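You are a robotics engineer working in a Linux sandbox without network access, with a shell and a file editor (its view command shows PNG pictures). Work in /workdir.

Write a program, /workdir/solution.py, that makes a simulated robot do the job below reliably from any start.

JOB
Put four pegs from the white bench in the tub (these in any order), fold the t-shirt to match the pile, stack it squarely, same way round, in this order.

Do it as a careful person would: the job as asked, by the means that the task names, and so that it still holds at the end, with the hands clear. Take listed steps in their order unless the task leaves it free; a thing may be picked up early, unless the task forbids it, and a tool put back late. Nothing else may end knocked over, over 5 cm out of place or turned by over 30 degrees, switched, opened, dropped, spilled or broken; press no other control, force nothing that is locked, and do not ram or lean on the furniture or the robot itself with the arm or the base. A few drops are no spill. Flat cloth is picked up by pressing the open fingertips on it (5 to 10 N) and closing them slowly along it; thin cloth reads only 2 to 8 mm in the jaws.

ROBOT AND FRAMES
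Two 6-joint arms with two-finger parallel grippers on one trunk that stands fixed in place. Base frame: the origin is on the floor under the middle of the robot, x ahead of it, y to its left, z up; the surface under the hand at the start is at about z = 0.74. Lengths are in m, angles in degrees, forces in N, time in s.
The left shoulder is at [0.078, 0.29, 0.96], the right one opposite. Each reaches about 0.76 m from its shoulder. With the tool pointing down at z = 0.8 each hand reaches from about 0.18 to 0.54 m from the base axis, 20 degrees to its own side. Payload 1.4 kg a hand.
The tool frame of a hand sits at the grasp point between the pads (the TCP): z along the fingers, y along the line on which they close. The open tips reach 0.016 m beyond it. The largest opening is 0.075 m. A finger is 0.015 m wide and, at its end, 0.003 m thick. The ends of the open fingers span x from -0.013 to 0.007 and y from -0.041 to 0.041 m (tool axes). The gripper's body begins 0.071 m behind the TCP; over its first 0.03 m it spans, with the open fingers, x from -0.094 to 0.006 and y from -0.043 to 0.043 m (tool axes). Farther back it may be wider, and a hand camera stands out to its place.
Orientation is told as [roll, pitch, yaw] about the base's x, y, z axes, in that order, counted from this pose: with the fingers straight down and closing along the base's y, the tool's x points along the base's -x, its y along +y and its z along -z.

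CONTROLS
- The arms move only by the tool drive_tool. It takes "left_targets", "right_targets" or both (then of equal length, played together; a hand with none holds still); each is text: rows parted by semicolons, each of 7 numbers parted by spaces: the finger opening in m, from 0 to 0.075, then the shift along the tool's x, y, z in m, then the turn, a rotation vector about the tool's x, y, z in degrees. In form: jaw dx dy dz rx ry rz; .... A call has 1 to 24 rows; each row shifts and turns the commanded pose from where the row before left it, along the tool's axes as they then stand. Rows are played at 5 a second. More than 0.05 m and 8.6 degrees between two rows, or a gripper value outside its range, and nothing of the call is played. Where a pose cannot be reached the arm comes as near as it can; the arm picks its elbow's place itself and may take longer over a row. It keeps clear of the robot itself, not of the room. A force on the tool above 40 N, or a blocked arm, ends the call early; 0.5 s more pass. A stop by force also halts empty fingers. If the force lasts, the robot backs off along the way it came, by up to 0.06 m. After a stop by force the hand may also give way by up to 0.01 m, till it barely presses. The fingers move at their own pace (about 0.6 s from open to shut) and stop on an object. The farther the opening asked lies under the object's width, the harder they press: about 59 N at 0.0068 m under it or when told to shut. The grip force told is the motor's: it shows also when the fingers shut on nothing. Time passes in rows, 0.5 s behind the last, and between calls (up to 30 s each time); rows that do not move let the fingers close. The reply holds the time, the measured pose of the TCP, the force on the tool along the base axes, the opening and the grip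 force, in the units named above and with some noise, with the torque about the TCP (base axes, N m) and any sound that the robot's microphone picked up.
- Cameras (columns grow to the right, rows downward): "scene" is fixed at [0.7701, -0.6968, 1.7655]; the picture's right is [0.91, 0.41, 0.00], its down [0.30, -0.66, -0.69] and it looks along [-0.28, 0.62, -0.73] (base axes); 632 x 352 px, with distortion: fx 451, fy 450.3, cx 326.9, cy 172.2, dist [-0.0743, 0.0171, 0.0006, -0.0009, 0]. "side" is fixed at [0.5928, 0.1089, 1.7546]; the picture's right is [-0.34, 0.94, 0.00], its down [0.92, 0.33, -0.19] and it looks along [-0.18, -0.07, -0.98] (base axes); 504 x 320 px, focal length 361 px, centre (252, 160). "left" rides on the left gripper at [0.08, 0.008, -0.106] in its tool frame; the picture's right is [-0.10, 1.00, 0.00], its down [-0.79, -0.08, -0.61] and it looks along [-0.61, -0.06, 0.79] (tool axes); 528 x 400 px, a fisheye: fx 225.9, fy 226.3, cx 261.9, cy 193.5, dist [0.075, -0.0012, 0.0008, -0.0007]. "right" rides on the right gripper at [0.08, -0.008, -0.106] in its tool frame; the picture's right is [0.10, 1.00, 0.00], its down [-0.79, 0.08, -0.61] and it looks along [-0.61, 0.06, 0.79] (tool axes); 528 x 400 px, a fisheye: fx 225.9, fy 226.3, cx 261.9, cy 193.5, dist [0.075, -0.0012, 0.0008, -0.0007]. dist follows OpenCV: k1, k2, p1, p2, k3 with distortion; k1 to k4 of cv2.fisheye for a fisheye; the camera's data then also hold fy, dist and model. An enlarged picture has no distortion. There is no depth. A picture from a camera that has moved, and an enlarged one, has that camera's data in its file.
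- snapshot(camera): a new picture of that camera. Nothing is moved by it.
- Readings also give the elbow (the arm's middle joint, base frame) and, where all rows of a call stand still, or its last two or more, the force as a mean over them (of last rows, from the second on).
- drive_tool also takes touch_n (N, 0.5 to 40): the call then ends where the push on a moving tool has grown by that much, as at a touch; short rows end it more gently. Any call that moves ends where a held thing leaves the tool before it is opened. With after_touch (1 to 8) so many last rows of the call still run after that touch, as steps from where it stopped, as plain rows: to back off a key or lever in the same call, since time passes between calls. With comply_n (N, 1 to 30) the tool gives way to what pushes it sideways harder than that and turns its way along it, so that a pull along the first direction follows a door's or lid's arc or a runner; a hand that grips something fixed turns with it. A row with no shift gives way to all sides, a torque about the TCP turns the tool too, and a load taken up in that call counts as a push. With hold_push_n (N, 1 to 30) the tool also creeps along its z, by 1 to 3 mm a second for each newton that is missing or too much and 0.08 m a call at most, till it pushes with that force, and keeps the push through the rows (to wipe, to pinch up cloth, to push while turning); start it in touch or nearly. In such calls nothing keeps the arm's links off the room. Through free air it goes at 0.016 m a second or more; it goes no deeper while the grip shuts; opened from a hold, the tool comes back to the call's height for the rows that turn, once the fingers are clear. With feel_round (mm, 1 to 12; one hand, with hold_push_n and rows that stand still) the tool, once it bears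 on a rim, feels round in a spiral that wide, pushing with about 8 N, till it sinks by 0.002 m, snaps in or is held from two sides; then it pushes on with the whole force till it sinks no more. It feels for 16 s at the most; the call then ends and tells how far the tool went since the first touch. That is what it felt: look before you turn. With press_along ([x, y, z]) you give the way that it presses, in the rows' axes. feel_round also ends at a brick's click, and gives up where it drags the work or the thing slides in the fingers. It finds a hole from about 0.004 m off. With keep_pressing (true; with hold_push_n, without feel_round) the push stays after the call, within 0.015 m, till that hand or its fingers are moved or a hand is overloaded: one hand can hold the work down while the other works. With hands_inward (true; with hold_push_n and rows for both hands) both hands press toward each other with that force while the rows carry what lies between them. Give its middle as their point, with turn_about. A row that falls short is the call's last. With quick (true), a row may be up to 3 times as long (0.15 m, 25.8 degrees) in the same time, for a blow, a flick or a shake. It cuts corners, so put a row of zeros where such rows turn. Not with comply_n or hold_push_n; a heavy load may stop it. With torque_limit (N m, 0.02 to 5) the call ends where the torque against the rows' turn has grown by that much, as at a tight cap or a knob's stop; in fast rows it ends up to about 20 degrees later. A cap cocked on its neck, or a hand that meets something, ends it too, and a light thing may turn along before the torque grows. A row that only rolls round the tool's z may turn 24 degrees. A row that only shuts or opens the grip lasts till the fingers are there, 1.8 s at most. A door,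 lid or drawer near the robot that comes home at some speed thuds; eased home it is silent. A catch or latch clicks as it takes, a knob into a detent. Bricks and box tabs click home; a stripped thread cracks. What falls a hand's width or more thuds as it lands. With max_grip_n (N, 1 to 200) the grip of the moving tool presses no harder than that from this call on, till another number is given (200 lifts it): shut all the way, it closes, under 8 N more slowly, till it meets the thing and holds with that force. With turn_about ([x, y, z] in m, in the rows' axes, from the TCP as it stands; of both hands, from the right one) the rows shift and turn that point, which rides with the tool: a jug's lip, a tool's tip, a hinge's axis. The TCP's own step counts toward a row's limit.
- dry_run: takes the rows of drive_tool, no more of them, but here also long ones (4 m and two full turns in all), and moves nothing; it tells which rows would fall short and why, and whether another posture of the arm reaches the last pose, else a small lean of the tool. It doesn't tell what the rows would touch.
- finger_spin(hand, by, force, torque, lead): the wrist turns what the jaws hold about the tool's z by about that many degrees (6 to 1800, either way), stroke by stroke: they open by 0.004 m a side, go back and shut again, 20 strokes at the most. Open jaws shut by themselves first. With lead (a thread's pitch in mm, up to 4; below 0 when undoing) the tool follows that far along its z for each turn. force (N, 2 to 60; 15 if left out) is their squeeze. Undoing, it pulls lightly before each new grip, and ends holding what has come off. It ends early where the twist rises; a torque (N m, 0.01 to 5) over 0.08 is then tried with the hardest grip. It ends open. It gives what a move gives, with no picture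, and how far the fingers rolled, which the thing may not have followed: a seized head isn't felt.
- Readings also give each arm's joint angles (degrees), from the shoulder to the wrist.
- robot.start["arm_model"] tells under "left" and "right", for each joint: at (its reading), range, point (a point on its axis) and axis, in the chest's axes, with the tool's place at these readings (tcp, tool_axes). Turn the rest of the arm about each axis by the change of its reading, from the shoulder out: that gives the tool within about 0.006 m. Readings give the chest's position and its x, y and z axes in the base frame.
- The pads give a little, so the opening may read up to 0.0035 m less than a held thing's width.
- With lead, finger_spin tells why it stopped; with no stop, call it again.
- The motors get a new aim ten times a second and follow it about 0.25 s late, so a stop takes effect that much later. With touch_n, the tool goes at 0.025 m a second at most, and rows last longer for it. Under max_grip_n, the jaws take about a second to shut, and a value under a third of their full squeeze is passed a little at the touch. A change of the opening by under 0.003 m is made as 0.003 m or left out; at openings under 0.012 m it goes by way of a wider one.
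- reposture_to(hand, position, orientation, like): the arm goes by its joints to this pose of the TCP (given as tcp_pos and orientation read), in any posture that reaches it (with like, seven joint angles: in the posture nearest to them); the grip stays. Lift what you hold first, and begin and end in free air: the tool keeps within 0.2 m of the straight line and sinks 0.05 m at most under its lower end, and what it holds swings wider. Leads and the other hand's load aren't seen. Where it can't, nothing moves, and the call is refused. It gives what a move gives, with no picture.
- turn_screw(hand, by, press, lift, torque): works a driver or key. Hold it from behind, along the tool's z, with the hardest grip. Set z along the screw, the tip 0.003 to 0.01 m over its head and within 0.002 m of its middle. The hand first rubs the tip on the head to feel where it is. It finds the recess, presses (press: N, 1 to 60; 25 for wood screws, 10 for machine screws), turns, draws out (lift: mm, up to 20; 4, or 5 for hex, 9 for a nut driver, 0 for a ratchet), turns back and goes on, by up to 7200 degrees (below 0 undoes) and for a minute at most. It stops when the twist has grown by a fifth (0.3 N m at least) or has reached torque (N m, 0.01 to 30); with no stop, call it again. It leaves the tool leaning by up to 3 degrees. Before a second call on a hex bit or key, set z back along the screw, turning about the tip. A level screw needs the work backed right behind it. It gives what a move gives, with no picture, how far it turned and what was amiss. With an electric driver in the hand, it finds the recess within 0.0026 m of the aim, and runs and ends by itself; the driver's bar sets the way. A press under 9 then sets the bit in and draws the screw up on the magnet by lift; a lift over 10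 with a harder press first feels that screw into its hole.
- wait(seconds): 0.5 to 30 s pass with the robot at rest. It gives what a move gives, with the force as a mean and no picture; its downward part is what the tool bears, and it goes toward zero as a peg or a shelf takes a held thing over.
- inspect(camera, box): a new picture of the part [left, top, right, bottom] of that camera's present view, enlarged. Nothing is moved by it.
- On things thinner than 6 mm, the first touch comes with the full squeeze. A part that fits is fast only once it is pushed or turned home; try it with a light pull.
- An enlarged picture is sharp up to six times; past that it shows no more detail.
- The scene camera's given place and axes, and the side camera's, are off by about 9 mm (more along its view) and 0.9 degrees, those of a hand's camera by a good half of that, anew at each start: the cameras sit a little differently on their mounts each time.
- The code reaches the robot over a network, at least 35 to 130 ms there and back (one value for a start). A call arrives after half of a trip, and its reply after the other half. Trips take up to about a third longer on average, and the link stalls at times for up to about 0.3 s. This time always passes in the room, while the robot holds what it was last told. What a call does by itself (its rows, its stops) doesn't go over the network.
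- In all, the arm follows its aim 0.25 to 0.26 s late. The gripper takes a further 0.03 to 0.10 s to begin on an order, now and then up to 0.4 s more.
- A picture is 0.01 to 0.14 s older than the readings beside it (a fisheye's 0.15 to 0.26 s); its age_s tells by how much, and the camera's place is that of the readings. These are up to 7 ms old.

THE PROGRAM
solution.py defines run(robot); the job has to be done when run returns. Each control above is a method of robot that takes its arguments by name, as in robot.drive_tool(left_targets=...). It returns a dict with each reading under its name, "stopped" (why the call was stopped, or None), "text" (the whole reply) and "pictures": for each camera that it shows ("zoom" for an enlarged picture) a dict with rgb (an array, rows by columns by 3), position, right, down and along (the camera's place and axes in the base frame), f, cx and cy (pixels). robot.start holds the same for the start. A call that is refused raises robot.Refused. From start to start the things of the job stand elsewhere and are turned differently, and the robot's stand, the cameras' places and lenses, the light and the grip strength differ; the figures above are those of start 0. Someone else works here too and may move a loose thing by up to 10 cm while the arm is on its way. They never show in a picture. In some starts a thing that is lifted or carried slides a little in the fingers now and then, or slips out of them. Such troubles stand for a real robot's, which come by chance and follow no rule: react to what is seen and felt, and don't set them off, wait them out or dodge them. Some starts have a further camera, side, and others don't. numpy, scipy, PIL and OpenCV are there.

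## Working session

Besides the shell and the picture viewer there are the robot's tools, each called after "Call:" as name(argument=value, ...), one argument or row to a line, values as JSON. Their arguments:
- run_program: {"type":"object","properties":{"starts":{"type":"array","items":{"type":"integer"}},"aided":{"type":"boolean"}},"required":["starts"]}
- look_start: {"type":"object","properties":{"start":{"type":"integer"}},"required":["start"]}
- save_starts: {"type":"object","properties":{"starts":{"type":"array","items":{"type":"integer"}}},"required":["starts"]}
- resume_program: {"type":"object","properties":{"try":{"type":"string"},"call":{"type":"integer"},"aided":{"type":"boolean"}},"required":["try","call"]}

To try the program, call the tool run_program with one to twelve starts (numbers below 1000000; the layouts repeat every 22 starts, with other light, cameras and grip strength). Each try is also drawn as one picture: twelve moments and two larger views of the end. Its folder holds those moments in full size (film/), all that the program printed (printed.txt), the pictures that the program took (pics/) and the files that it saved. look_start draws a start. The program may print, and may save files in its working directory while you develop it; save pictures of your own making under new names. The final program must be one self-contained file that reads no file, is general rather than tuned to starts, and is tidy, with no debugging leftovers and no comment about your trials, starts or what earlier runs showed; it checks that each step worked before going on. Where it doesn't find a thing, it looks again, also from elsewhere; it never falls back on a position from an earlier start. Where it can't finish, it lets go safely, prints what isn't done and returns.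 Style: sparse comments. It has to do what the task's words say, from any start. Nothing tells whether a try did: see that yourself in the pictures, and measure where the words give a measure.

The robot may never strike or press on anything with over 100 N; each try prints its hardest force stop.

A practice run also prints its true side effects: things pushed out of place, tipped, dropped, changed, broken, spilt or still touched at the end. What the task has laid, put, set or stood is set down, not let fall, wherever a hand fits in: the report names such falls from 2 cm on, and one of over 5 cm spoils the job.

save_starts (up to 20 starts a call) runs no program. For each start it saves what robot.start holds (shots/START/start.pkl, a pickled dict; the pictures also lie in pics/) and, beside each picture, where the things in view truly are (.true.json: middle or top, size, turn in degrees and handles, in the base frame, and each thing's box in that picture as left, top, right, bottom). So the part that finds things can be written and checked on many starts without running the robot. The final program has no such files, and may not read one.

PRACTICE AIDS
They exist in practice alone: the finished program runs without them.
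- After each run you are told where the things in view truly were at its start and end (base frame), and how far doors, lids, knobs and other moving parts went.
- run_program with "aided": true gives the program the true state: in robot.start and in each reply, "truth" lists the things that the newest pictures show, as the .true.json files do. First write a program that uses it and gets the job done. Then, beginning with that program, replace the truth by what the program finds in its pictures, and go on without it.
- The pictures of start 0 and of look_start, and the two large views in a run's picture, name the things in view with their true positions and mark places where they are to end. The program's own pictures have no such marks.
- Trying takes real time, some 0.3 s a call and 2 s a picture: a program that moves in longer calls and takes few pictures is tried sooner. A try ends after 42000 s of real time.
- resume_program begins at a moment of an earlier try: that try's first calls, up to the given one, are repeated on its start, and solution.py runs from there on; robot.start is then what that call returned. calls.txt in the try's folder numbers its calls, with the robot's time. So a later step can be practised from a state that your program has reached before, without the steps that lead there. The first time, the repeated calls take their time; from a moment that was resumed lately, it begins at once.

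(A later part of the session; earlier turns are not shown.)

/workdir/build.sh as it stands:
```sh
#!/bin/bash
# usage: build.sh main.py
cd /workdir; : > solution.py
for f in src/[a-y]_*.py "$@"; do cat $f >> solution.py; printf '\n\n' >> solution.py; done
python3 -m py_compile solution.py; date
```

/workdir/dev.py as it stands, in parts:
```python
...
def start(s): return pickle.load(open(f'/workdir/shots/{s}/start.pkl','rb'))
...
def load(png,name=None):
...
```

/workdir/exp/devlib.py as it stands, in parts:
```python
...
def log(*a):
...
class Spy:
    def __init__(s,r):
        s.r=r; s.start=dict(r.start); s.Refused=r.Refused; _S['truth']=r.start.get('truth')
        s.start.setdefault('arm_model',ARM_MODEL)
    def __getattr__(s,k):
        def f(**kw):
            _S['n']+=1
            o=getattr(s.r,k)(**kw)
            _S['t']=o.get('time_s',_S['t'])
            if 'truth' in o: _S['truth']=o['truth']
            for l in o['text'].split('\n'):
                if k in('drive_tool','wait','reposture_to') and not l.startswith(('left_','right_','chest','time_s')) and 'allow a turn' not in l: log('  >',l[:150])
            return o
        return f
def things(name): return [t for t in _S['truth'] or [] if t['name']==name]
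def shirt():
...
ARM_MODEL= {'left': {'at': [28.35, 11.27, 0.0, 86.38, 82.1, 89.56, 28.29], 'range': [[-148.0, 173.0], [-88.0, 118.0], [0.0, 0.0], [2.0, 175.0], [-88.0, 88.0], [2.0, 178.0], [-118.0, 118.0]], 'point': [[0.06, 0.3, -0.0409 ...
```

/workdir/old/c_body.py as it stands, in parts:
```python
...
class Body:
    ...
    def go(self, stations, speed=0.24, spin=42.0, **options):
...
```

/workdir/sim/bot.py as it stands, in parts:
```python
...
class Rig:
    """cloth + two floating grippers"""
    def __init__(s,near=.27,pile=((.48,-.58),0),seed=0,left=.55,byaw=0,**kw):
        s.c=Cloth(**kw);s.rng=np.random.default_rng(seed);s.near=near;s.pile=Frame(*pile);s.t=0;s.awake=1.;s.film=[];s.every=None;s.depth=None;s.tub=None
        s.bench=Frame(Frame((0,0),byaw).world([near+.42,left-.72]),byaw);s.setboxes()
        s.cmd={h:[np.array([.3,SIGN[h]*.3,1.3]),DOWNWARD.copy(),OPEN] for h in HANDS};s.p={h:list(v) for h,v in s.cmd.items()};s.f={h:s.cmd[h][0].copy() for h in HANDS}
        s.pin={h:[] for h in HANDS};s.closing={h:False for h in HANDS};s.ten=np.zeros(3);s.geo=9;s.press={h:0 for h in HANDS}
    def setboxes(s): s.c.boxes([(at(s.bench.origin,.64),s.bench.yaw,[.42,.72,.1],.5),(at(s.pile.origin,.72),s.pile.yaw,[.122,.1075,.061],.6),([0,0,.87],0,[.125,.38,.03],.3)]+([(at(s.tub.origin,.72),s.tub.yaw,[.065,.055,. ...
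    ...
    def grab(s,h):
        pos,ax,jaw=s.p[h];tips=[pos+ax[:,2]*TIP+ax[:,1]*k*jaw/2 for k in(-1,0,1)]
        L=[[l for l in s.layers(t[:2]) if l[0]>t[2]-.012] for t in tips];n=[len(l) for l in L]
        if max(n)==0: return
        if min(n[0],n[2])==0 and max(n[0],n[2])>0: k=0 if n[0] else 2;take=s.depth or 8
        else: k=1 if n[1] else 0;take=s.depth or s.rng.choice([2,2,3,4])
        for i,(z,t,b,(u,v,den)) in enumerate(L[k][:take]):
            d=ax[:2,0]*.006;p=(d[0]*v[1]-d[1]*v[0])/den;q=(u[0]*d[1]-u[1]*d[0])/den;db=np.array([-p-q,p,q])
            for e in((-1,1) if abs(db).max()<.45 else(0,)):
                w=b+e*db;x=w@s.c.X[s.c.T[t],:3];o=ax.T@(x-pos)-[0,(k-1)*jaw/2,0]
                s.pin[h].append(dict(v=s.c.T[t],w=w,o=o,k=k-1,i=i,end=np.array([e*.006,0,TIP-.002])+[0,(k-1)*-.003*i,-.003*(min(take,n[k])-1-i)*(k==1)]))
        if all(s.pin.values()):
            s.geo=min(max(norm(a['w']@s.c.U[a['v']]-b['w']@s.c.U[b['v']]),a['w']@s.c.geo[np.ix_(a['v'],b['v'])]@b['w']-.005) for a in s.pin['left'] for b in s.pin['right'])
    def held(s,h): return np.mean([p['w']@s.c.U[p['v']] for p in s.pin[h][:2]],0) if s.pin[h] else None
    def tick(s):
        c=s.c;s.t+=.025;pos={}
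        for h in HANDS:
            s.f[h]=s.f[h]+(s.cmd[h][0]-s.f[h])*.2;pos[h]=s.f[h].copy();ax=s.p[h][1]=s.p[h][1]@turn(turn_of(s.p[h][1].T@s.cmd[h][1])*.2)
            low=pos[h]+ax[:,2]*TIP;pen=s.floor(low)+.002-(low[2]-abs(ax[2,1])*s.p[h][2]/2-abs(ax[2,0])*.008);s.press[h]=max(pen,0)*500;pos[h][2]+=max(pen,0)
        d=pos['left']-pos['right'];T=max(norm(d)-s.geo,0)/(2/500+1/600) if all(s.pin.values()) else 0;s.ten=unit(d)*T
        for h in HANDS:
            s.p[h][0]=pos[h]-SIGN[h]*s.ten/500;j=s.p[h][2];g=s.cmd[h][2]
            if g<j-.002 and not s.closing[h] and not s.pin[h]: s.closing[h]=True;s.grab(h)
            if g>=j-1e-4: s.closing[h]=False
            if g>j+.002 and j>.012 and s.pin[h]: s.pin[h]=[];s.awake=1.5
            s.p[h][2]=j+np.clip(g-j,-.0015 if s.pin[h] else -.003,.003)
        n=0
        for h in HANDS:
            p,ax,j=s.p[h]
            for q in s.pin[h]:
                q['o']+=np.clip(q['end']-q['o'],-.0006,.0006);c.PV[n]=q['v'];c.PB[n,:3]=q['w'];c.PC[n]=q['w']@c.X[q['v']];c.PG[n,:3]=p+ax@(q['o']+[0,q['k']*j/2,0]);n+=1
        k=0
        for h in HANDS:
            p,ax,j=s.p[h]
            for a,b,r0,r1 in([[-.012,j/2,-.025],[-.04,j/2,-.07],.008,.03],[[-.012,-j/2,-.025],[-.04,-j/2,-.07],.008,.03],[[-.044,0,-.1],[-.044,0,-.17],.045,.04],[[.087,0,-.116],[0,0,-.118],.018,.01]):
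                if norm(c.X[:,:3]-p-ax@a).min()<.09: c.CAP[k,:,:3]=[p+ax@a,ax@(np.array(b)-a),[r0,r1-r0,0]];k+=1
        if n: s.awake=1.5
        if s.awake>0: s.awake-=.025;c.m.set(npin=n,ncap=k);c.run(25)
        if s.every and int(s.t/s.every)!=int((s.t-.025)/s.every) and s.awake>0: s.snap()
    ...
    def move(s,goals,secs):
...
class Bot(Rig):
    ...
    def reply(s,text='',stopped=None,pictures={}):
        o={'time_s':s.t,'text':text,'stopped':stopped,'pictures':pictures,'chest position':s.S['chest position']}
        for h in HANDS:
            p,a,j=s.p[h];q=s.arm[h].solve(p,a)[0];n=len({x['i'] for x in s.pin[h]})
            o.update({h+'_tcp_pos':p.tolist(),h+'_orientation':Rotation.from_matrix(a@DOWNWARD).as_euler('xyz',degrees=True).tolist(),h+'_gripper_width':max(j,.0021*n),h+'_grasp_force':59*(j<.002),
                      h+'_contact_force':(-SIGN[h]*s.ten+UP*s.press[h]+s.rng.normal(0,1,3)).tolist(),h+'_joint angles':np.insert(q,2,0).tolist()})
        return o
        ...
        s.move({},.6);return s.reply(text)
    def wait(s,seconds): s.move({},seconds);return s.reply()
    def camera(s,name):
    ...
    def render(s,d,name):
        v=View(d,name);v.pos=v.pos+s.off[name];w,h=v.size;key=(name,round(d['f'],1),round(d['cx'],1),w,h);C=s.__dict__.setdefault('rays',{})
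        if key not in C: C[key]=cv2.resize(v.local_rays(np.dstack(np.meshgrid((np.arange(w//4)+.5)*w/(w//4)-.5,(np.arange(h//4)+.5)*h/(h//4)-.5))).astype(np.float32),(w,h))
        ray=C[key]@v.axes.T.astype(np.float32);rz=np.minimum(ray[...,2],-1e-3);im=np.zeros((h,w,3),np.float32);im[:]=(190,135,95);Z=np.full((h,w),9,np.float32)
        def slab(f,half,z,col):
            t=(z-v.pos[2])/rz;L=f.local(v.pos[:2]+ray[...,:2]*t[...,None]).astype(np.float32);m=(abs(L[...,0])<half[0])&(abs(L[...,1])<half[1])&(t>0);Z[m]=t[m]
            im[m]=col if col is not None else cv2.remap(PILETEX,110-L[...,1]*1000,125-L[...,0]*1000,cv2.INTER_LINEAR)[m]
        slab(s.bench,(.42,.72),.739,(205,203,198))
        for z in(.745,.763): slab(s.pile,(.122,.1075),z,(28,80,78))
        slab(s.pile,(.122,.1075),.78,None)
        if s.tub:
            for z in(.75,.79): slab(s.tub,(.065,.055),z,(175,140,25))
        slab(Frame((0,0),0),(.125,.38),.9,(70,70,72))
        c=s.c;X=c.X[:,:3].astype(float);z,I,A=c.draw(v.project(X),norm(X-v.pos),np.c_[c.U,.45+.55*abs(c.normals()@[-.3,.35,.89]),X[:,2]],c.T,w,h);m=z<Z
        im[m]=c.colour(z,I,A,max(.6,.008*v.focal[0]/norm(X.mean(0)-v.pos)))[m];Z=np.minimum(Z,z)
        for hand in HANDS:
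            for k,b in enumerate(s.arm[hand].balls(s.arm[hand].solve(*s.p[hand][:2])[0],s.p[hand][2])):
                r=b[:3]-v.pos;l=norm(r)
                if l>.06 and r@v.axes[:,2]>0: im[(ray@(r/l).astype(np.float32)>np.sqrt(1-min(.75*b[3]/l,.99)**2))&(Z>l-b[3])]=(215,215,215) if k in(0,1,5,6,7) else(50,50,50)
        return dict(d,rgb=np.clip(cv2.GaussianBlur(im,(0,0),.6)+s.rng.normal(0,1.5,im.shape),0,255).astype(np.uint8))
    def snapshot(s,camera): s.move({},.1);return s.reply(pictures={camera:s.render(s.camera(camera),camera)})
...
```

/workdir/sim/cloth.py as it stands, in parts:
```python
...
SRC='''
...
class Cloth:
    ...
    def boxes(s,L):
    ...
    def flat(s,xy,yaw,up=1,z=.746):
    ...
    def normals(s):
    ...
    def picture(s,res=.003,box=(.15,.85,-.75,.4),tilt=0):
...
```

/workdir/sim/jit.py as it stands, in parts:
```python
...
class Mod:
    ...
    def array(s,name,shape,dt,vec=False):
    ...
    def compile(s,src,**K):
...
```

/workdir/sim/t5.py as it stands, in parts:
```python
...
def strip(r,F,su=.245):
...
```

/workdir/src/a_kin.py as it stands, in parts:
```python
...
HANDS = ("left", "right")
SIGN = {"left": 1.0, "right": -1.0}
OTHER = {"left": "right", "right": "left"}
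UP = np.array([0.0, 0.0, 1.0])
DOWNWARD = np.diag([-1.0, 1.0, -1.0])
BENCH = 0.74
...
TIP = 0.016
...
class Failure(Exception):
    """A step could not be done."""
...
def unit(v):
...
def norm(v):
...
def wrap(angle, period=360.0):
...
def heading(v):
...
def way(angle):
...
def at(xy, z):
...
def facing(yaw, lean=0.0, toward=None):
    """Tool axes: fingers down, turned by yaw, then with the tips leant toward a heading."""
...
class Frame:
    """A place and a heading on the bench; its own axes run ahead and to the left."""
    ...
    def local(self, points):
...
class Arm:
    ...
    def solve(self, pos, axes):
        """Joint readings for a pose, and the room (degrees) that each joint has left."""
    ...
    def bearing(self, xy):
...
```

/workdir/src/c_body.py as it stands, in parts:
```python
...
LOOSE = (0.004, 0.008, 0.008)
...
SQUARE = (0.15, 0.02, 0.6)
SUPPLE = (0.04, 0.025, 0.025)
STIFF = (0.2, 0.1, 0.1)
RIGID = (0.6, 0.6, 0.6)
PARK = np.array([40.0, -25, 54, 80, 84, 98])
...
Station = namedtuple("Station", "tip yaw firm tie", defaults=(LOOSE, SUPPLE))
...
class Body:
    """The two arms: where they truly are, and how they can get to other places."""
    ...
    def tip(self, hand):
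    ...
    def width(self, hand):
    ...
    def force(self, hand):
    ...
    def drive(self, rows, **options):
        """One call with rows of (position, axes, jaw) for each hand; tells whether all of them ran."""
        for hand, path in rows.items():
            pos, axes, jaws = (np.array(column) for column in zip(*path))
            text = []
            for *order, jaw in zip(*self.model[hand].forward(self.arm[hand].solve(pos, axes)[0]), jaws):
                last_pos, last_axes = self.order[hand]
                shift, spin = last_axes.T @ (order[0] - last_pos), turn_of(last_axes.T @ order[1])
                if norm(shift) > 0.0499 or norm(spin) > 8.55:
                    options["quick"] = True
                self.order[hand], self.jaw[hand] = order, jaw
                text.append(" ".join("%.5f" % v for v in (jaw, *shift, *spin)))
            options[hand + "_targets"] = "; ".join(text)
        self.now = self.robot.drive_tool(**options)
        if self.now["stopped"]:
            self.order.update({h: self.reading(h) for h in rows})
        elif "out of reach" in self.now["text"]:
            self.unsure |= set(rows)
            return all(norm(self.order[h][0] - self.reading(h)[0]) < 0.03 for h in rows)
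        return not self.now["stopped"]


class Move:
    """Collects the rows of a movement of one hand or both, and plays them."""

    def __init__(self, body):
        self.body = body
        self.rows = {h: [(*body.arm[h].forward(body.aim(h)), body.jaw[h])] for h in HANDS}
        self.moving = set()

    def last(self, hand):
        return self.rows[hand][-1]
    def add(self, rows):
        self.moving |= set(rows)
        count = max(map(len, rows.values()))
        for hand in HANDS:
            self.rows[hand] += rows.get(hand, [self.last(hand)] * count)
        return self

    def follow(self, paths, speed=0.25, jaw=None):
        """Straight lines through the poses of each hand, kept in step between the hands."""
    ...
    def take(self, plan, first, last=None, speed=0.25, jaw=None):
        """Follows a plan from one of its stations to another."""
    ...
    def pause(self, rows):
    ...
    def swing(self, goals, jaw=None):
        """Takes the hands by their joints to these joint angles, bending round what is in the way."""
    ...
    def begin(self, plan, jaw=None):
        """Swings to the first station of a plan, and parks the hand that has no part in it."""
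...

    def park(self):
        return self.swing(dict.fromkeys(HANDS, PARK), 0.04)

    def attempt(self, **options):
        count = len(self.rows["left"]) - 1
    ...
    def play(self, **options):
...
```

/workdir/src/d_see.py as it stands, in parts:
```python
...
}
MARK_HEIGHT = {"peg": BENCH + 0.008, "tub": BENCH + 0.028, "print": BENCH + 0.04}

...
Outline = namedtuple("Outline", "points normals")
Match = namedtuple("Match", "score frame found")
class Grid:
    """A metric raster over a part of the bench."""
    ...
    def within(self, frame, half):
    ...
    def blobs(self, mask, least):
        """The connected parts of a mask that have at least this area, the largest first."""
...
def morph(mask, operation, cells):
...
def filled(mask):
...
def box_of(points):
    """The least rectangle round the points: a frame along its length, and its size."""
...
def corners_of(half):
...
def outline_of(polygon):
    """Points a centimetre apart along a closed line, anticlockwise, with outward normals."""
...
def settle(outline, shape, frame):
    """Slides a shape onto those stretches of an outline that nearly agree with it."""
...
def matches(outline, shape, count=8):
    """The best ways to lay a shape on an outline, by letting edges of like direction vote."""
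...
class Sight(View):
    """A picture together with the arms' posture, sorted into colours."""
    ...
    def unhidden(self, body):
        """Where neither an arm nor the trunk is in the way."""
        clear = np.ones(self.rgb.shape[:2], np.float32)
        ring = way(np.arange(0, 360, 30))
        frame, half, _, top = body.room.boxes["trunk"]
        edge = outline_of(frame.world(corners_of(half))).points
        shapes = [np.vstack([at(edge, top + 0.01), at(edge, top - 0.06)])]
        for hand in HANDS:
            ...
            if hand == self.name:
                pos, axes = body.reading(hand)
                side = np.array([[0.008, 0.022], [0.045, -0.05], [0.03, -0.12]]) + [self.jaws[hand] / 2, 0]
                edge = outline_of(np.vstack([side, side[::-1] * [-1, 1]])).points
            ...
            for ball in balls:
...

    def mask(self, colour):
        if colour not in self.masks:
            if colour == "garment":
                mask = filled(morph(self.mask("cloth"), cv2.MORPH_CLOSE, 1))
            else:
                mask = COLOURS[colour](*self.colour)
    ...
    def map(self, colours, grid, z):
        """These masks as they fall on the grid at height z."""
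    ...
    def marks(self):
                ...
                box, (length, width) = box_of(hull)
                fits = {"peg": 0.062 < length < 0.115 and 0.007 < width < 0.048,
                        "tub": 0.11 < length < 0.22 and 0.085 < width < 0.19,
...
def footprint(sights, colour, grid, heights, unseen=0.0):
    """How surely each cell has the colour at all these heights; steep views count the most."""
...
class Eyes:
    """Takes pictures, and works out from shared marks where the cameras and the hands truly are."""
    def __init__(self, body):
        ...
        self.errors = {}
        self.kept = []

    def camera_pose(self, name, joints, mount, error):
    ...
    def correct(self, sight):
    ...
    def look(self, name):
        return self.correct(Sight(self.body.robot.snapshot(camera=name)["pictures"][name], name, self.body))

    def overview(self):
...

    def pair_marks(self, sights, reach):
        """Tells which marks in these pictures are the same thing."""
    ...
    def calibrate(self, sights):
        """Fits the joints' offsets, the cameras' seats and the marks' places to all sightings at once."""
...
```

View /workdir/v/a.png

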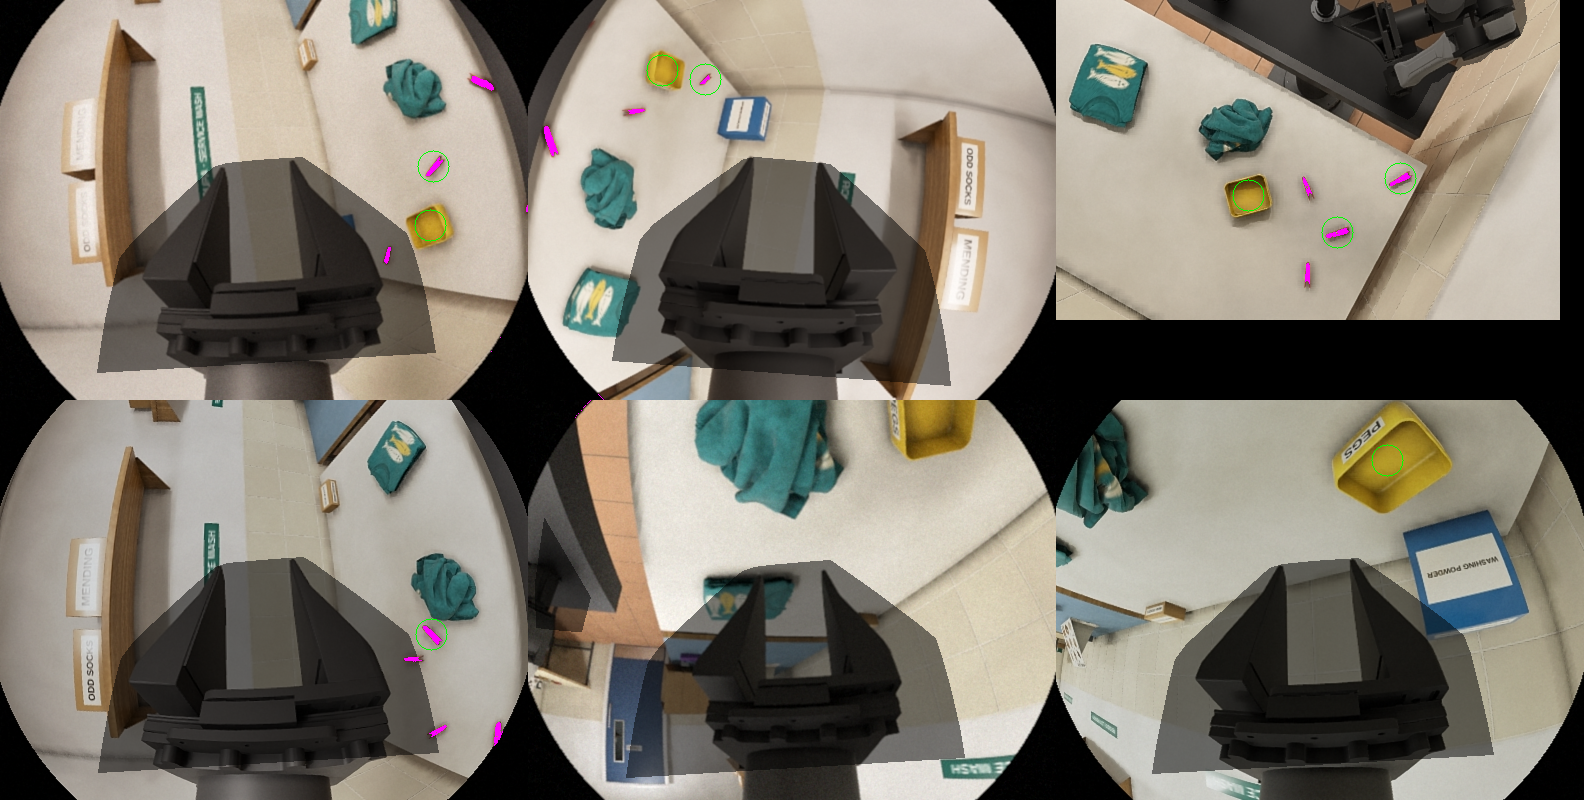

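```bash
cd /workdir && python3 - <<'E'
s=open('src/d_see.py').read()
s=s.replace("side = np.array([[0.008, 0.022], [0.045, -0.05], [0.03, -0.12]]) + [self.jaws[hand] / 2, 0]",
"side = np.array([[0.005, 0.022], [0.034, -0.05], [0.022, -0.1], [0, -0.15]]) + [self.jaws[hand] / 2, 0]")
s=s.replace("at(edge, top + 0.01), at(edge, top - 0.06)","at(edge, top - 0.01), at(edge, top - 0.05)")
s=s.replace('0.062 < length < 0.115','0.05 < length < 0.115')
s=s.replace("""        self.kept = []
""","")
s=s.replace("""        return self.correct(Sight(self.body.robot.snapshot(camera=name)["pictures"][name], name, self.body))
""","""        reply = self.body.robot.snapshot(camera=name)
        self.body.now = {**self.body.now, **reply}
        keep(name, self.body.now)  #DEV
        return self.correct(Sight(reply["pictures"][name], name, self.body))
""")
s=s.replace("""            if colour == "garment":
                mask = filled(morph(self.mask("cloth"), cv2.MORPH_CLOSE, 1))
""","""            if colour in SOLIDS:
                mask = filled(morph(self.mask(SOLIDS[colour]), cv2.MORPH_CLOSE, 1))
""")
s=s.replace("MARK_HEIGHT = {",'SOLIDS = {"garment": "cloth", "tub": "yellow"}\nMARK_HEIGHT = {',1)
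s=s.replace("""    def pair_marks(self""","""    def viewpoints(self, sight, marks, count):
        \"\"\"Unlike working postures of one arm from which its camera sees many of the marks.\"\"\"
        hand, arm, dice = sight.name, self.body.arm[sight.name], np.random.default_rng(0)
        pos = dice.uniform([0.25, -0.2, 0.88], [0.65, 0.35, 1.1], (1500, 3)) * [1, SIGN[hand], 1]
        out = arm.bearing(pos)
        axes = facing(out + dice.uniform(-100, 100, 1500), dice.uniform(0, 55, 1500), out + dice.normal(0, 25, 1500))
        joints, room = arm.solve(pos, axes)
        clear = np.minimum(*self.body.gaps({hand: joints}, self.body.jaw)[hand]).min(1)
        joints = joints[(room.min(1) > 8) & (clear > 0.045)]
        pos, axes = self.camera_pose(hand, joints, sight.mount, np.zeros(6))
        lines = (marks - pos[:, None]) @ axes
        x, y, z = np.moveaxis(unit(lines), -1, 0)
        worth = (((z > 0.66) & (y > -0.62) & (y < 0.5 * abs(x) - 0.28)) / np.sqrt(norm(lines))).sum(1) + 0.01
        chosen, novelty = [], np.full(len(joints), 90.0)
        for _ in range(count):
            chosen.append(joints[np.argmax(worth * novelty ** 2)])
            novelty = np.minimum(novelty, norm(joints - chosen[-1]))
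        return sorted(chosen, key=lambda q: -q[5])

    def pair_marks(self""")
open('src/d_see.py','w').write(s)
s=open('exp/devlib.py').read()
s=s.replace("def things(name)","""_REC=[]
def keep(name,now):
    if len(_REC)<24:
        _REC.append((name,{k:v for k,v in now.items() if k not in('pictures','truth')},now['pictures'][name]))
        if len(_REC)==24: pickle.dump((dict(_REC[0][1],arm_model=_S['model']),_REC),open('rec.pkl','wb'))
def things(name)""").replace("s.start.setdefault('arm_model',ARM_MODEL)","_S['model']=s.start.setdefault('arm_model',ARM_MODEL)").replace("and 'allow a turn' not in l:","and l and 'allow a turn' not in l and 'stops so far' not in l:")
open('exp/devlib.py','w').write(s)
E
cat > src/e_bench.py <<'E'
# ---------------------------------------------------------------- what lies on the bench

PEG_HALF = np.array([0.039, 0.009])
TUB_HALF = np.array([0.065, 0.055])
TUB_RIM = BENCH + 0.05
PILE_HALF = np.array([0.12, 0.106])
PILE_TOP = BENCH + 0.041


def distance_to(points, frame, half):
    return norm(np.maximum(abs(frame.local(points)) - half, 0))


class Bench:
    """Where the pegs, the tub, the pile and the shirt were seen last."""

    def __init__(self, body):
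        self.body = body
        self.eyes = Eyes(body)
        self.grid = Grid((0.08, -0.86), (0.9, 0.68), 0.003)
        self.edge = Frame((0.16, 0), 0)
        self.sights, self.pegs = [], []
        self.tub = self.pile = self.shirt = None

    def survey(self):
        """Parks the arms and looks at the whole bench with every camera."""
        self.body.park()
        self.sights = self.eyes.overview()
        self.find_things()

    def get_bearings(self):
        """The first survey, with a round of closer looks that calibrates the cameras and the arms."""
        self.survey()
        marks = at([thing.origin for thing in self.pegs + [self.tub] if thing] or [(0.5, 0)], BENCH)
        closer = []
        for sight in self.sights[-2:]:
            for joints in self.eyes.viewpoints(sight, marks, 6):
                Move(self.body).swing({sight.name: joints, OTHER[sight.name]: PARK}).pause(4).play()
                closer.append(self.eyes.look(sight.name))
        self.survey()
        self.eyes.calibrate(self.sights + closer)
        log("bias", [self.body.arm[h].bias for h in HANDS])  #DEV
        self.find_edge()
        self.find_things()

    def look_closer(self, hand, xy, yaw=None, height=0.27):
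        """A picture by one hand from above a place, or from as near to it as the arm gets."""
        arm = self.body.arm[hand]
        xy = arm.base + unit(xy - arm.base) * np.clip(norm(xy - arm.base) + 0.03, 0.3, 0.62)
        plan = self.body.plan({hand: [Station(at(xy, BENCH + height), arm.bearing(xy) if yaw is None else yaw, SUPPLE)]})
        if not plan:
            raise Failure("the hand cannot get there to look")
        Move(self.body).begin(plan, 0.02).pause(3).play()
        return self.eyes.look(hand)

    def search(self):
        """Looks over the bench from other places too."""
        self.survey()
        for hand in HANDS:
            for x, y in ((0.3, 0.05), (0.6, 0.1), (0.55, 0.36), (0.32, 0.36)):
                with contextlib.suppress(Failure):
                    self.sights.append(self.look_closer(hand, np.array([x, y if hand == "left" else -1.5 * y])))
        self.find_things()

    def near(self, y):
        """The x at which the bench begins."""
        return (self.edge.axes[0] @ self.edge.origin - self.edge.axes[0, 1] * np.asarray(y)) / self.edge.axes[0, 0]

    def find_edge(self):
        floor, white = (footprint(self.sights, colour, self.grid, [BENCH]) > 0.5 for colour in ("floor", "white"))
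        points = self.grid.xy[1:-4][floor[:-5] & ~floor[1:-4] & morph(white, cv2.MORPH_OPEN, 5)[5:]]
        points = points[(points[:, 1] > -0.65) & (points[:, 1] < 0.4) & (points[:, 0] < 0.6)]
        best = 50
        for yaw in np.arange(-60, 60.1, 1):
            depth = np.sort(points @ way(yaw))
            support = np.searchsorted(depth, depth + 0.01) - np.arange(len(depth))
            if len(depth) and support.max() > best:
                best, self.edge = support.max(), Frame(way(yaw) * (depth[support.argmax()] + 0.007), yaw)
        log("edge", self.edge.origin, self.edge.yaw, best)  #DEV

    def find_things(self):
        grid, room = self.grid, self.body.room
        on_bench = self.edge.local(grid.xy)[..., 0] > -0.03
        cloth = morph(footprint(self.sights, "garment", grid, [BENCH + 0.006]) > 0.6, cv2.MORPH_OPEN, 1)
        self.pile = self.find_pile(self.sights)
        loose = cloth & ~grid.within(self.pile, PILE_HALF + 0.022) if self.pile else cloth
        self.shirt = next(map(filled, grid.blobs(morph(loose, cv2.MORPH_OPEN, 2), 0.008)), None)
        self.tub = self.find_tub(self.sights, on_bench & ~cloth)
        red = morph(footprint(self.sights, "red", grid, [BENCH + 0.009]) > 0.4, cv2.MORPH_CLOSE, 1) & on_bench
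        if self.tub:
            red &= ~grid.within(self.tub, TUB_HALF + 0.004)
        self.pegs = [self.peg_in(blob) for blob in grid.blobs(red, 0.0005)]
        for name in ("tub", "pile", "shirt"):
            room.boxes.pop(name, None)
        if self.tub:
            room.boxes["tub"] = self.tub, TUB_HALF, BENCH, TUB_RIM
        if self.pile:
            room.boxes["pile"] = self.pile, PILE_HALF, BENCH, PILE_TOP
        room.wall = max([room.wall] + [thing.origin[1] + 0.075 for thing in self.pegs + [self.tub] if thing])
        log("seen", [(n, f.origin, round(f.yaw)) for n, f in [("tub", self.tub), ("pile", self.pile)] + [("peg", p) for p in self.pegs] if f])  #DEV

    def peg_in(self, blob):
        box, (length, width) = box_of(self.grid.xy[blob])
        if length < 0.1 and width < 0.033:
            return box
        return matches(self.grid.outline(blob), outline_of(corners_of(PEG_HALF)), 3)[0].frame

    def find_tub(self, sights, allowed):
        yellow = footprint(sights, "tub", self.grid, [TUB_RIM - 0.025, TUB_RIM]) > 0.55
        for blob in self.grid.blobs(morph(yellow & allowed, cv2.MORPH_CLOSE, 3), 0.005):
            box, size = box_of(self.grid.xy[blob])
            if abs(size - 2 * TUB_HALF).max() < 0.025:
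                return box
        return None

    def find_pile(self, sights):
        """The printed rectangle of the right size; its frame points from the fold to the collar."""
        grid, shape, best = self.grid, outline_of(corners_of(PILE_HALF - 0.002)), Match(0.42, None, None)
        solid = footprint(sights, "garment", grid, [BENCH + 0.008, PILE_TOP - 0.006]) > 0.55
        plain = footprint(sights, "cloth", grid, [PILE_TOP], 1.0) > 0.5
        for blob in grid.blobs(morph(solid, cv2.MORPH_CLOSE, 2), 0.025):
            outline = grid.outline(blob)
            for frame in (match.frame for match in matches(outline, shape)):
                own = distance_to(outline.points, frame, PILE_HALF) < 0.015
                printed = frame.local(grid.xy[grid.within(frame, PILE_HALF - 0.015) & ~plain])
                if own.sum() > 40 and 0.003 < len(printed) * grid.step ** 2 < 0.022 and printed[:, 0].mean() < -0.015:
                    match = settle(Outline(outline.points[own], outline.normals[own]), shape, frame)
                    best = max(best, match, key=lambda m: m.score)
        log("pile score", best.score)  #DEV
        return best.frame

    def free_spot(self, wish, radius, pegs, weights=(1, 1)):
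        """The clear place within the left arm's easy reach that is nearest to the wish."""
        spots = Grid((0.3, -0.05), (0.6, 0.391), 0.01).xy.reshape(-1, 2)
        gaps = [self.edge.local(spots)[:, 0]] + [distance_to(spots, peg, PEG_HALF) for peg in pegs]
        if self.shirt is not None:
            gaps.append(cKDTree(self.grid.xy[self.shirt][::7]).query(spots)[0])
        if "tub" in self.body.room.boxes:
            gaps.append(distance_to(spots, self.tub, TUB_HALF))
        return spots[np.argmin(norm((spots - wish) * weights) + 50 * np.maximum(radius - np.min(gaps, 0), 0))]

    def still_there(self, hand, colour, frame, half, z):
        """Looks again just before a hand goes down; returns the hand's picture."""
        sight = self.eyes.look(hand)
        grid = Grid(frame.origin - 0.17, frame.origin + 0.17, 0.004)
        shown, clear = (mask[grid.within(frame, half)] > 0.5 for mask in sight.map((colour, "clear"), grid, z))
        log("still", colour, clear.mean(), (shown & clear).mean())  #DEV
        if (clear & ~shown).mean() > 0.1 + 0.1 * clear.mean():
            raise Failure("something is no longer where it was seen")
        return sight
E
cat > src/f_pegs.py <<'E'
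# ---------------------------------------------------------------- pegs and tub

TUB_SIDING = np.array([0.48, 0.39])


def cheapest(plans):
    return min(filter(None, plans), key=lambda plan: plan.cost, default=None)


def priced(plan, extra, limit=np.inf):
    return plan._replace(cost=plan.cost + extra) if plan and plan.cost < limit else None


class Pegs:
    """Puts pegs in the tub, and shifts the tub when it is too far off or in the way."""

    def __init__(self, bench):
        self.bench, self.body = bench, bench.body
        self.stored = 0
        self.tub_home = None

    def mind_heap(self):
        if self.bench.shirt is not None:
            box, size = box_of(self.bench.grid.xy[self.bench.shirt])
            self.body.room.boxes["shirt"] = box, np.maximum(size / 2 - 0.035, 0.01), BENCH, BENCH + 0.065

    def transfer(self, hand, peg, places, height):
        """The best plan for picking a peg up and setting it down level at one of these places."""
        plans = []
        for grip, place, flip in itertools.product((0, -0.018, 0.018), places, (0, 180)):
            here, there = peg.world([grip, 0]), Frame(place.origin, place.yaw + flip).world([grip, 0])
            out = self.body.arm[hand].bearing
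            yaw = peg.yaw + out(there) - out(here)
            yaw += wrap(place.yaw + flip - yaw)
            path = [Station(at(here, BENCH + 0.1), peg.yaw), Station(at(here, BENCH + 0.03), peg.yaw, LOOSE, STIFF),
                    Station(at(here, BENCH + 0.004), peg.yaw, SQUARE, RIGID),
                    Station(at(there, BENCH + 0.15), yaw, LOOSE, STIFF), Station(at(there, BENCH + 0.07), yaw, LOOSE, STIFF),
                    Station(at(there, height), yaw, SQUARE, RIGID)]
            if abs(wrap(yaw - peg.yaw - out(there) + out(here))) < 125:
                plans.append(priced(self.body.plan({hand: path}), 150 * abs(grip), 22))
        return cheapest(plans)

    def lanes(self):
        tub, offset = self.bench.tub, (-0.024, 0.024, -0.007, 0.009)[self.stored % 4]
        return [Frame(tub.world([offset, 0]), tub.yaw + 90), Frame(tub.world([0, 0.8 * offset]), tub.yaw)]

    def store_one(self):
        bench = self.bench
        self.mind_heap()
        if min(norm(bench.tub.origin - self.body.arm[h].base) for h in HANDS) > 0.64:
            return self.set_tub_aside()
        for peg in bench.pegs:
            for hand in HANDS:
                if self.transfer(hand, peg, self.lanes(), BENCH + 0.019):
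                    self.move_peg(hand, peg, self.lanes(), BENCH + 0.019)
                    self.stored += 1
                    return
        if norm(bench.tub.origin - self.body.arm["left"].base) > 0.56:
            return self.set_tub_aside()
        peg = bench.pegs[0]
        spot = bench.free_spot((0.45, 0.1), 0.08, bench.pegs)
        places = [Frame(spot, yaw) for yaw in (-20, 20)]
        for hand in HANDS:
            if self.transfer(hand, peg, places, BENCH + 0.007):
                return self.move_peg(hand, peg, places, BENCH + 0.007)
        self.draw_nearer(peg)

    def move_peg(self, hand, peg, places, height):
        body, plan = self.body, self.transfer(hand, peg, places, height)
        Move(body).begin(plan, 0.05).pause(3).play(max_grip_n=200)
        seen = [m.frame for m in self.bench.eyes.look(hand).marks() if m.kind == "peg"]
        seen = [f for f in seen if norm(f.origin - peg.origin) < 0.12 and norm(f.origin - self.bench.tub.origin) > 0.06
                and all(norm(f.origin - other.origin) > 0.02 for other in self.bench.pegs if other is not peg)]
        log("peg", hand, peg.origin, plan.cost, [f.origin - peg.origin for f in seen])  #DEV
        if seen:
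            plan = self.transfer(hand, min(seen, key=lambda f: norm(f.origin - peg.origin)), places, height) or plan
        Move(body).begin(plan).take(plan, 1, speed=0.17).take(plan, 2, speed=0.05).pause(2).grip([hand], 0, 4).play()
        log("gripped", body.tip(hand), body.width(hand), body.force(hand))  #DEV
        if not 0.008 < body.width(hand) < 0.03:
            raise Failure("the fingers missed the peg")
        Move(body).take(plan, 0).swing({hand: body.arm[hand].solve(*plan.poses[hand][3])[0]}).pause(2).play()
        if height > BENCH + 0.01:
            self.bench.still_there(hand, "tub", self.bench.tub, TUB_HALF - 0.012, TUB_RIM)
        Move(body).take(plan, 4, speed=0.2).take(plan, 5, speed=0.06).play()
        log("lowered", body.tip(hand), body.width(hand), body.force(hand))  #DEV
        if body.width(hand) < 0.006:
            raise Failure("the peg slipped out")
        Move(body).grip([hand], body.width(hand) + 0.012).pause(2).take(plan, 4, speed=0.12).take(plan, 3).play()

    def draw_nearer(self, peg):
        """Slides a peg that is too far off to grip toward the robot, under the shut fingertips."""
        hand = min(HANDS, key=lambda h: norm(peg.origin - self.body.arm[h].base))
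        arm = self.body.arm[hand]
        spot = min(peg.world([[-0.015, 0], [0.015, 0]]), key=lambda xy: norm(xy - arm.base))
        out = arm.bearing(spot)
        steps = ((0.003, 0.07), (0.003, 0.03), (0.003, 0.008), (-0.07, 0.008), (-0.08, 0.08))
        plan = cheapest(self.body.plan({hand: [Station(at(spot + ahead * way(out), BENCH + up), out + spin, LOOSE, STIFF)
                                               for ahead, up in steps]}, 0.004) for spin in (-60, 0, 60))
        if not plan:
            raise Failure("a peg is out of reach")
        Move(self.body).begin(plan, 0.004).take(plan, 1, speed=0.12).take(plan, 2, speed=0.04).pause(1) \
            .take(plan, 3, speed=0.05).pause(1).take(plan, 4).play()

    def tub_in_the_way(self):
        x, y = self.bench.tub.origin
        return y < 0.355 and x < 0.85

    def set_tub_aside(self):
        self.body.room.boxes.pop("tub", None)
        spot = self.bench.free_spot(TUB_SIDING, 0.12 if self.bench.pegs else 0.085, self.bench.pegs, (1, 3))
        self.move_tub([Frame(spot, yaw) for yaw in range(0, 360, 90)])

    def tub_is_home(self):
        tub, home = self.bench.tub, self.tub_home
        return not home or tub and norm(tub.origin - home.origin) < 0.032 and abs(wrap(tub.yaw - home.yaw, 90)) < 18

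    def return_tub(self):
        home = self.tub_home
        inward = unit(self.body.arm["left"].base - home.origin)
        self.move_tub([Frame(home.origin + short * inward, home.yaw) for short in (0, 0.018)])

    def move_tub(self, goals):
        """Carries the tub by one wall, just clear of the bench, to the goal that suits the arm best."""
        body, tub, hand = self.body, self.bench.tub, "left"
        if self.tub_home:
            tub = Frame(tub.origin, self.tub_yaw + wrap(tub.yaw - self.tub_yaw, 90))
        box, options = body.room.boxes.pop("tub", None), []
        for goal, side, along in itertools.product(goals, range(4), (0, -0.018, 0.018)):
            wall = Frame((0, 0), 90 * side).world([TUB_HALF[side % 2] - 0.003, along])
            spin, yaw = wrap(goal.yaw - tub.yaw), tub.yaw + 90 * side + 90
            path = []
            for share, up in ((0, 0.09), (0, 0.035), (0, 0), (0, 0.022), (0.5, 0.022), (1, 0.022), (1, -0.002), (1, 0.08)):
                frame = Frame(tub.origin + share * (goal.origin - tub.origin), tub.yaw + share * spin)
                path.append(Station(at(frame.world(wall), TUB_RIM - 0.021 + up), yaw + share * spin,
                                    LOOSE if up else (0.4, 0.04, 0.6), STIFF if up > 0.03 else RIGID))
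            plan = abs(spin) < 100 and priced(body.plan({hand: path}, 0.04), 150 * abs(along) + abs(spin) / 30, 40)
            if plan:
                options.append((plan.cost + 200 * norm(goal.origin - goals[0].origin), plan, goal))
        if not options:
            raise Failure("the tub cannot be reached")
        _, plan, goal = min(options, key=lambda option: option[0])
        log("tub plan", plan.cost, goal.origin, goal.yaw, plan.poses[hand][2][1][:, 2])  #DEV
        if box:
            body.room.boxes["tub"] = box
        Move(body).begin(plan, 0.04).pause(2).play()
        self.bench.still_there(hand, "tub", tub, TUB_HALF - 0.012, TUB_RIM)
        Move(body).take(plan, 1, speed=0.15).take(plan, 2, speed=0.05).pause(1).grip([hand], 0, 4).pause(2).play(max_grip_n=30)
        log("tub gripped", body.tip(hand), body.width(hand), body.force(hand))  #DEV
        if body.width(hand) < 0.001:
            raise Failure("the fingers missed the tub's wall")
        self.tub_home, self.tub_yaw = self.tub_home or tub, tub.yaw + wrap(goal.yaw - tub.yaw) / 2
        Move(body).take(plan, 3, speed=0.06).take(plan, 4, 5, speed=0.13).pause(1).take(plan, 6, speed=0.04).pause(1).play()
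        self.tub_yaw = goal.yaw
        Move(body).grip([hand], 0.025).pause(2).take(plan, 7, speed=0.12).play(max_grip_n=200)
E
python3 - <<'E'
s=open('/workdir/src/c_body.py').read()
s=s.replace("""    def park(self):
        return self.swing(dict.fromkeys(HANDS, PARK), 0.04)

""","")
s=s.replace("""        return not self.now["stopped"]

""","""        return not self.now["stopped"]

    def park(self, jaw=0.03):
        \"\"\"Takes both hands up and back, where they hide nothing and see the whole bench.\"\"\"
        Move(self).swing(dict.fromkeys(HANDS, PARK), jaw).pause(2).play()
        while self.unsure:
            hand = self.unsure.pop()
            pos, axes = self.order[hand]
            angles = Rotation.from_matrix(axes @ DOWNWARD).as_euler("xyz", degrees=True)
            self.now = self.robot.reposture_to(hand=hand, position=pos.tolist(), orientation=angles.tolist())

""")
s=s.replace("count = max(map(len, rows.values()))","count = max(map(len, rows.values()), default=0)")
open('/workdir/src/c_body.py','w').write(s)
s=open('/workdir/src/f_pegs.py').read()
s=s.replace("self.tub_home = None\n","self.tub_home = self.tub_yaw = None\n")
open('/workdir/src/f_pegs.py','w').write(s)
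s=open('/workdir/sim/bot.py').read()
s=s.replace("s.depth=None;s.tub=None","s.depth=None;s.tub=None;s.pegs=[];s.got={}")
s=s.replace("        pos,ax,jaw=s.p[h];tips=","""        pos,ax,jaw=s.p[h];F=s.hf(h);z=(pos+ax[:,2]*TIP)[2]
        for f in s.pegs+[s.tub]:
            if f and((z<.756 and(abs(f.local(F.origin))<[.035,.015]).all()) if f is not s.tub else(z<.785 and abs((abs(f.local(F.origin))-[.065,.055]).max())<.018)):
                s.got[h]=(f,F.local(f.origin),f.yaw-F.yaw,.0027 if f is s.tub else .014);return
        tips=""")
s=s.replace("    def held(s,h)","""    def hf(s,h): p,a,_=s.p[h];return Frame(p+a[:,2]*TIP,heading(a[:,1]))
    def rigid(s):
        for h,(f,xy,yaw,w) in list(s.got.items()):
            F=s.hf(h);f.__init__(F.world(xy),F.yaw+yaw)
            if s.cmd[h][2]>w+.004 and s.cmd[h][2]>s.p[h][2]: del s.got[h];s.setboxes()
        for h in HANDS:
            p,a,j=s.p[h];t=p+a[:,2]*TIP;d=t[:2]-s.__dict__.setdefault('lt',{}).get(h,t)[:2];s.lt[h]=t;L=s.pile.local(t);g=np.array([.122,.1075])-abs(L)
            if s.pin[h] or t[2]>.785: continue
            if g.min()>.02 and s.press[h]>2: pass
            elif t[2]<.775 and -.008<g.min()<.02: k=g.argmin();n=-s.pile.axes[k]*np.sign(L[k]);d=d*(d@n>0)
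            else: continue
            on=(abs(s.pile.local(s.c.X[:,:2]))<.14).all(1).mean()>.8;s.pile.origin=s.pile.origin+d;s.setboxes()
            if on: s.c.X[:,:2]+=d
    def held(s,h)""")
s=s.replace("        n=0\n        for h in HANDS:\n            p,ax,j=s.p[h]\n            for q","        n=0;s.rigid()\n        for h in HANDS:\n            p,ax,j=s.p[h]\n            for q")
s=s.replace("max(j,.0021*n)","max(j,.0021*n,s.got[h][3] if h in s.got else 0)")
s=s.replace("        slab(Frame((0,0),0),(.125","        for f in s.pegs: slab(f,(.039,.009),.75,(160,45,35))\n        slab(Frame((0,0),0),(.125")
s=s.replace("    def wait(s,seconds)","    def reposture_to(s,hand,position,orientation): s.move({hand:(np.array(position),Rotation.from_euler('xyz',orientation,degrees=True).as_matrix()@DOWNWARD)},1);return s.reply()\n    def wait(s,seconds)")
open('/workdir/sim/bot.py','w').write(s)
E
sed -i '1i import contextlib' src/a_kin.py
cat > exp/e7.py <<'E'
def let_go(b):
    m=Move(b);low=[h for h in HANDS if b.tip(h)[2]<.86]
    if low: m.grip(low,.04).pause(2).follow({h:[(m.last(h)[0]+UP*.07-at(way(b.arm[h].bearing(b.tip(h))),0)*.015,m.last(h)[1])] for h in low},.15).attempt(max_grip_n=200)
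def run(robot):
    robot=Spy(robot); b=Body(robot); B=Bench(b); P=Pegs(B)
    B.get_bearings();back=False
    for k in range(14):
        try:
            if B.pegs: P.store_one()
            elif not back and P.tub_in_the_way(): P.mind_heap();P.set_tub_aside()
            elif not P.tub_is_home(): back=True;P.mind_heap();P.return_tub()
            else: break
        except Failure as e:
            log('FAIL',e); let_go(b)
        B.survey()
    log('END',k,P.stored,len(B.pegs))
E
cat > sim/world.py <<'E'
# stand-in worlds for the 22 layouts
from bot import *
def truth(s):
    T={}
    for f in glob.glob(f'/workdir/shots/{s}/pics/*.true.json'):
        for t in json.load(open(f))['things']: t.pop('box',None);T[json.dumps(t)]=t
    return list(T.values())
NEAR={0:.27,1:.23,2:.2,4:.25,5:.14,6:.26,7:.16,8:.25,9:.22,10:.27,11:.14,12:.29,13:.12,14:.2,15:.27,16:.22,17:.26,18:.14,19:.21,20:.2,21:.16,3:.2}
PILE={16:(.416,-.532),11:(.468,-.615),14:(.479,-.642),17:(.461,-.575),18:(.396,-.473),12:(.55,-.46),0:(.6,-.6)}
def world(sid,seed=0,pegs=True,**kw):
    T=truth(sid);rng=np.random.default_rng(seed+sid);L=sid%22
    b=Bot(sid,near=NEAR[L],pile=(PILE.get(L,(.48,-.56)),rng.uniform(-18,18)),seed=seed,left=.65 if L in(21,6,1,12,16) else .47,**kw)
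    b.tub=[Frame(t['top'],t['yaw']) for t in T if t['name']=='peg tub'][0]
    if pegs: b.pegs=[Frame(t['centre'],t['yaw']) for t in T if t['name']=='peg']
    else: b.tub=Frame((.48,.39),0)
    b.setboxes();c=[t['centre'] for t in T if t['name']=='teal t-shirt'][0]
    H=np.load('/workdir/sim/heaps.npy');X=H[rng.integers(len(H))].astype(float);X[:,:2]=Frame(c,rng.uniform(0,360)).world(X[:,:2]-X[:,:2].mean(0));b.c.place(X);b.awake=.2
    return b
def heap(seed):
    r=Rig(near=.1,pile=((.5,-2),0),seed=seed);g=r.rng;r.c.flat((.55,0),g.uniform(0,360),g.choice([-1,1]));h='left';r.depth=2
    for k in range(12):
        p=r.c.X[g.integers(r.c.N),:2].astype(float);G=lambda p,z,j:{h:(at(p,z),DOWNWARD,j)}
        r.move(G(p,.9,.04),.3);r.move({},.5);r.move(G(p,.752,.04),.3);r.move({},.4);r.move(G(p,.755,0),.7);r.move(G((.55,0),1.35,0),1.2);r.move({},.8)
        r.move({h:(at((.55,0),.84),facing(g.uniform(-170,170)),0)},1.2);r.move({},.3);r.move({h:(*r.cmd[h][:2],.04)},.3);r.move(G((.55,0),1.1,.04),.8)
        if k and np.ptp(r.c.X[:,:2],axis=0).max()<.25+.01*k: break
    return r.c.X[:,:3].copy()
if __name__=='__main__':
    from multiprocessing import Pool
    H=Pool(2).map(heap,range(24));np.save('/workdir/sim/heaps.npy',H);print([(np.ptp(X,axis=0)*100).round().astype(int).tolist() for X in H])
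E
cat > sim/go.py <<'E'
# usage: go.py sid[:seed] ... [key=value]; runs solution.py on the stand-in, logs in tmp/w/<sid>_<seed>/
import shutil,time,traceback
from world import *
KW={a.split('=')[0]:eval(a.split('=')[1]) for a in sys.argv[1:] if '=' in a};SRC=open('/workdir/solution.py').read()
def one(a):
    sid,seed=(list(map(int,a.split(':')))+[0])[:2];d=f'/workdir/tmp/w/{sid}_{seed}';shutil.rmtree(d,ignore_errors=True);os.makedirs(d);os.chdir(d)
    b=world(sid,seed,**KW);G={'BOT':b};exec(compile(SRC,'/workdir/solution.py','exec'),G);t0=Frame(b.tub.origin,b.tub.yaw);p0=b.pile.origin.copy();t=time.time()
    try: G['run'](b)
    except Exception: return a+' '+traceback.format_exc()[-700:]
    F=[l.split('FAIL')[1].strip()[:40] for l in open('log.txt') if 'FAIL' in l]
    return f"{a} t={b.t:.0f}/{time.time()-t:.0f} pegs {sum((abs(b.tub.local(f.origin))<.05).all() for f in b.pegs)} tub {norm(b.tub.origin-t0.origin):.3f} {wrap(b.tub.yaw-t0.yaw):.0f} pile {norm(b.pile.origin-p0):.3f} {b.issues[:3]} {len(F)} {sorted(set(F))}"
if __name__=='__main__':
    from multiprocessing import Pool
    cv2.setNumThreads(0)
    for o in Pool(2).imap(one,[a for a in sys.argv[1:] if '=' not in a]): print(o,flush=True)
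E
export OPENBLAS_NUM_THREADS=1; ./build.sh exp/devlib.py exp/e7.py; cd sim; time python3 world.py; python3 go.py 0 1
```

```text
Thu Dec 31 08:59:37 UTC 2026
[[25, 24, 8], [24, 21, 7], [21, 23, 8], [20, 25, 5], [22, 22, 8], [21, 23, 9], [23, 24, 8], [22, 20, 7], [22, 26, 7], [23, 21, 8], [20, 24, 8], [21, 24, 6], [21, 21, 9], [24, 23, 7], [22, 22, 8], [23, 20, 9], [22, 19, 7], [22, 22, 7], [20, 21, 8], [24, 23, 8], [21, 20, 7], [22, 24, 7], [21, 23, 7], [21, 22, 7]]
0 t=208/23 pegs 3 tub 0.000 0 pile 0.000 [] 0 []
1 t=268/22 pegs 4 tub 0.003 0 pile 0.000 [] 0 []
real	1m38.031s
user	3m9.203s
sys	0m0.190s
```

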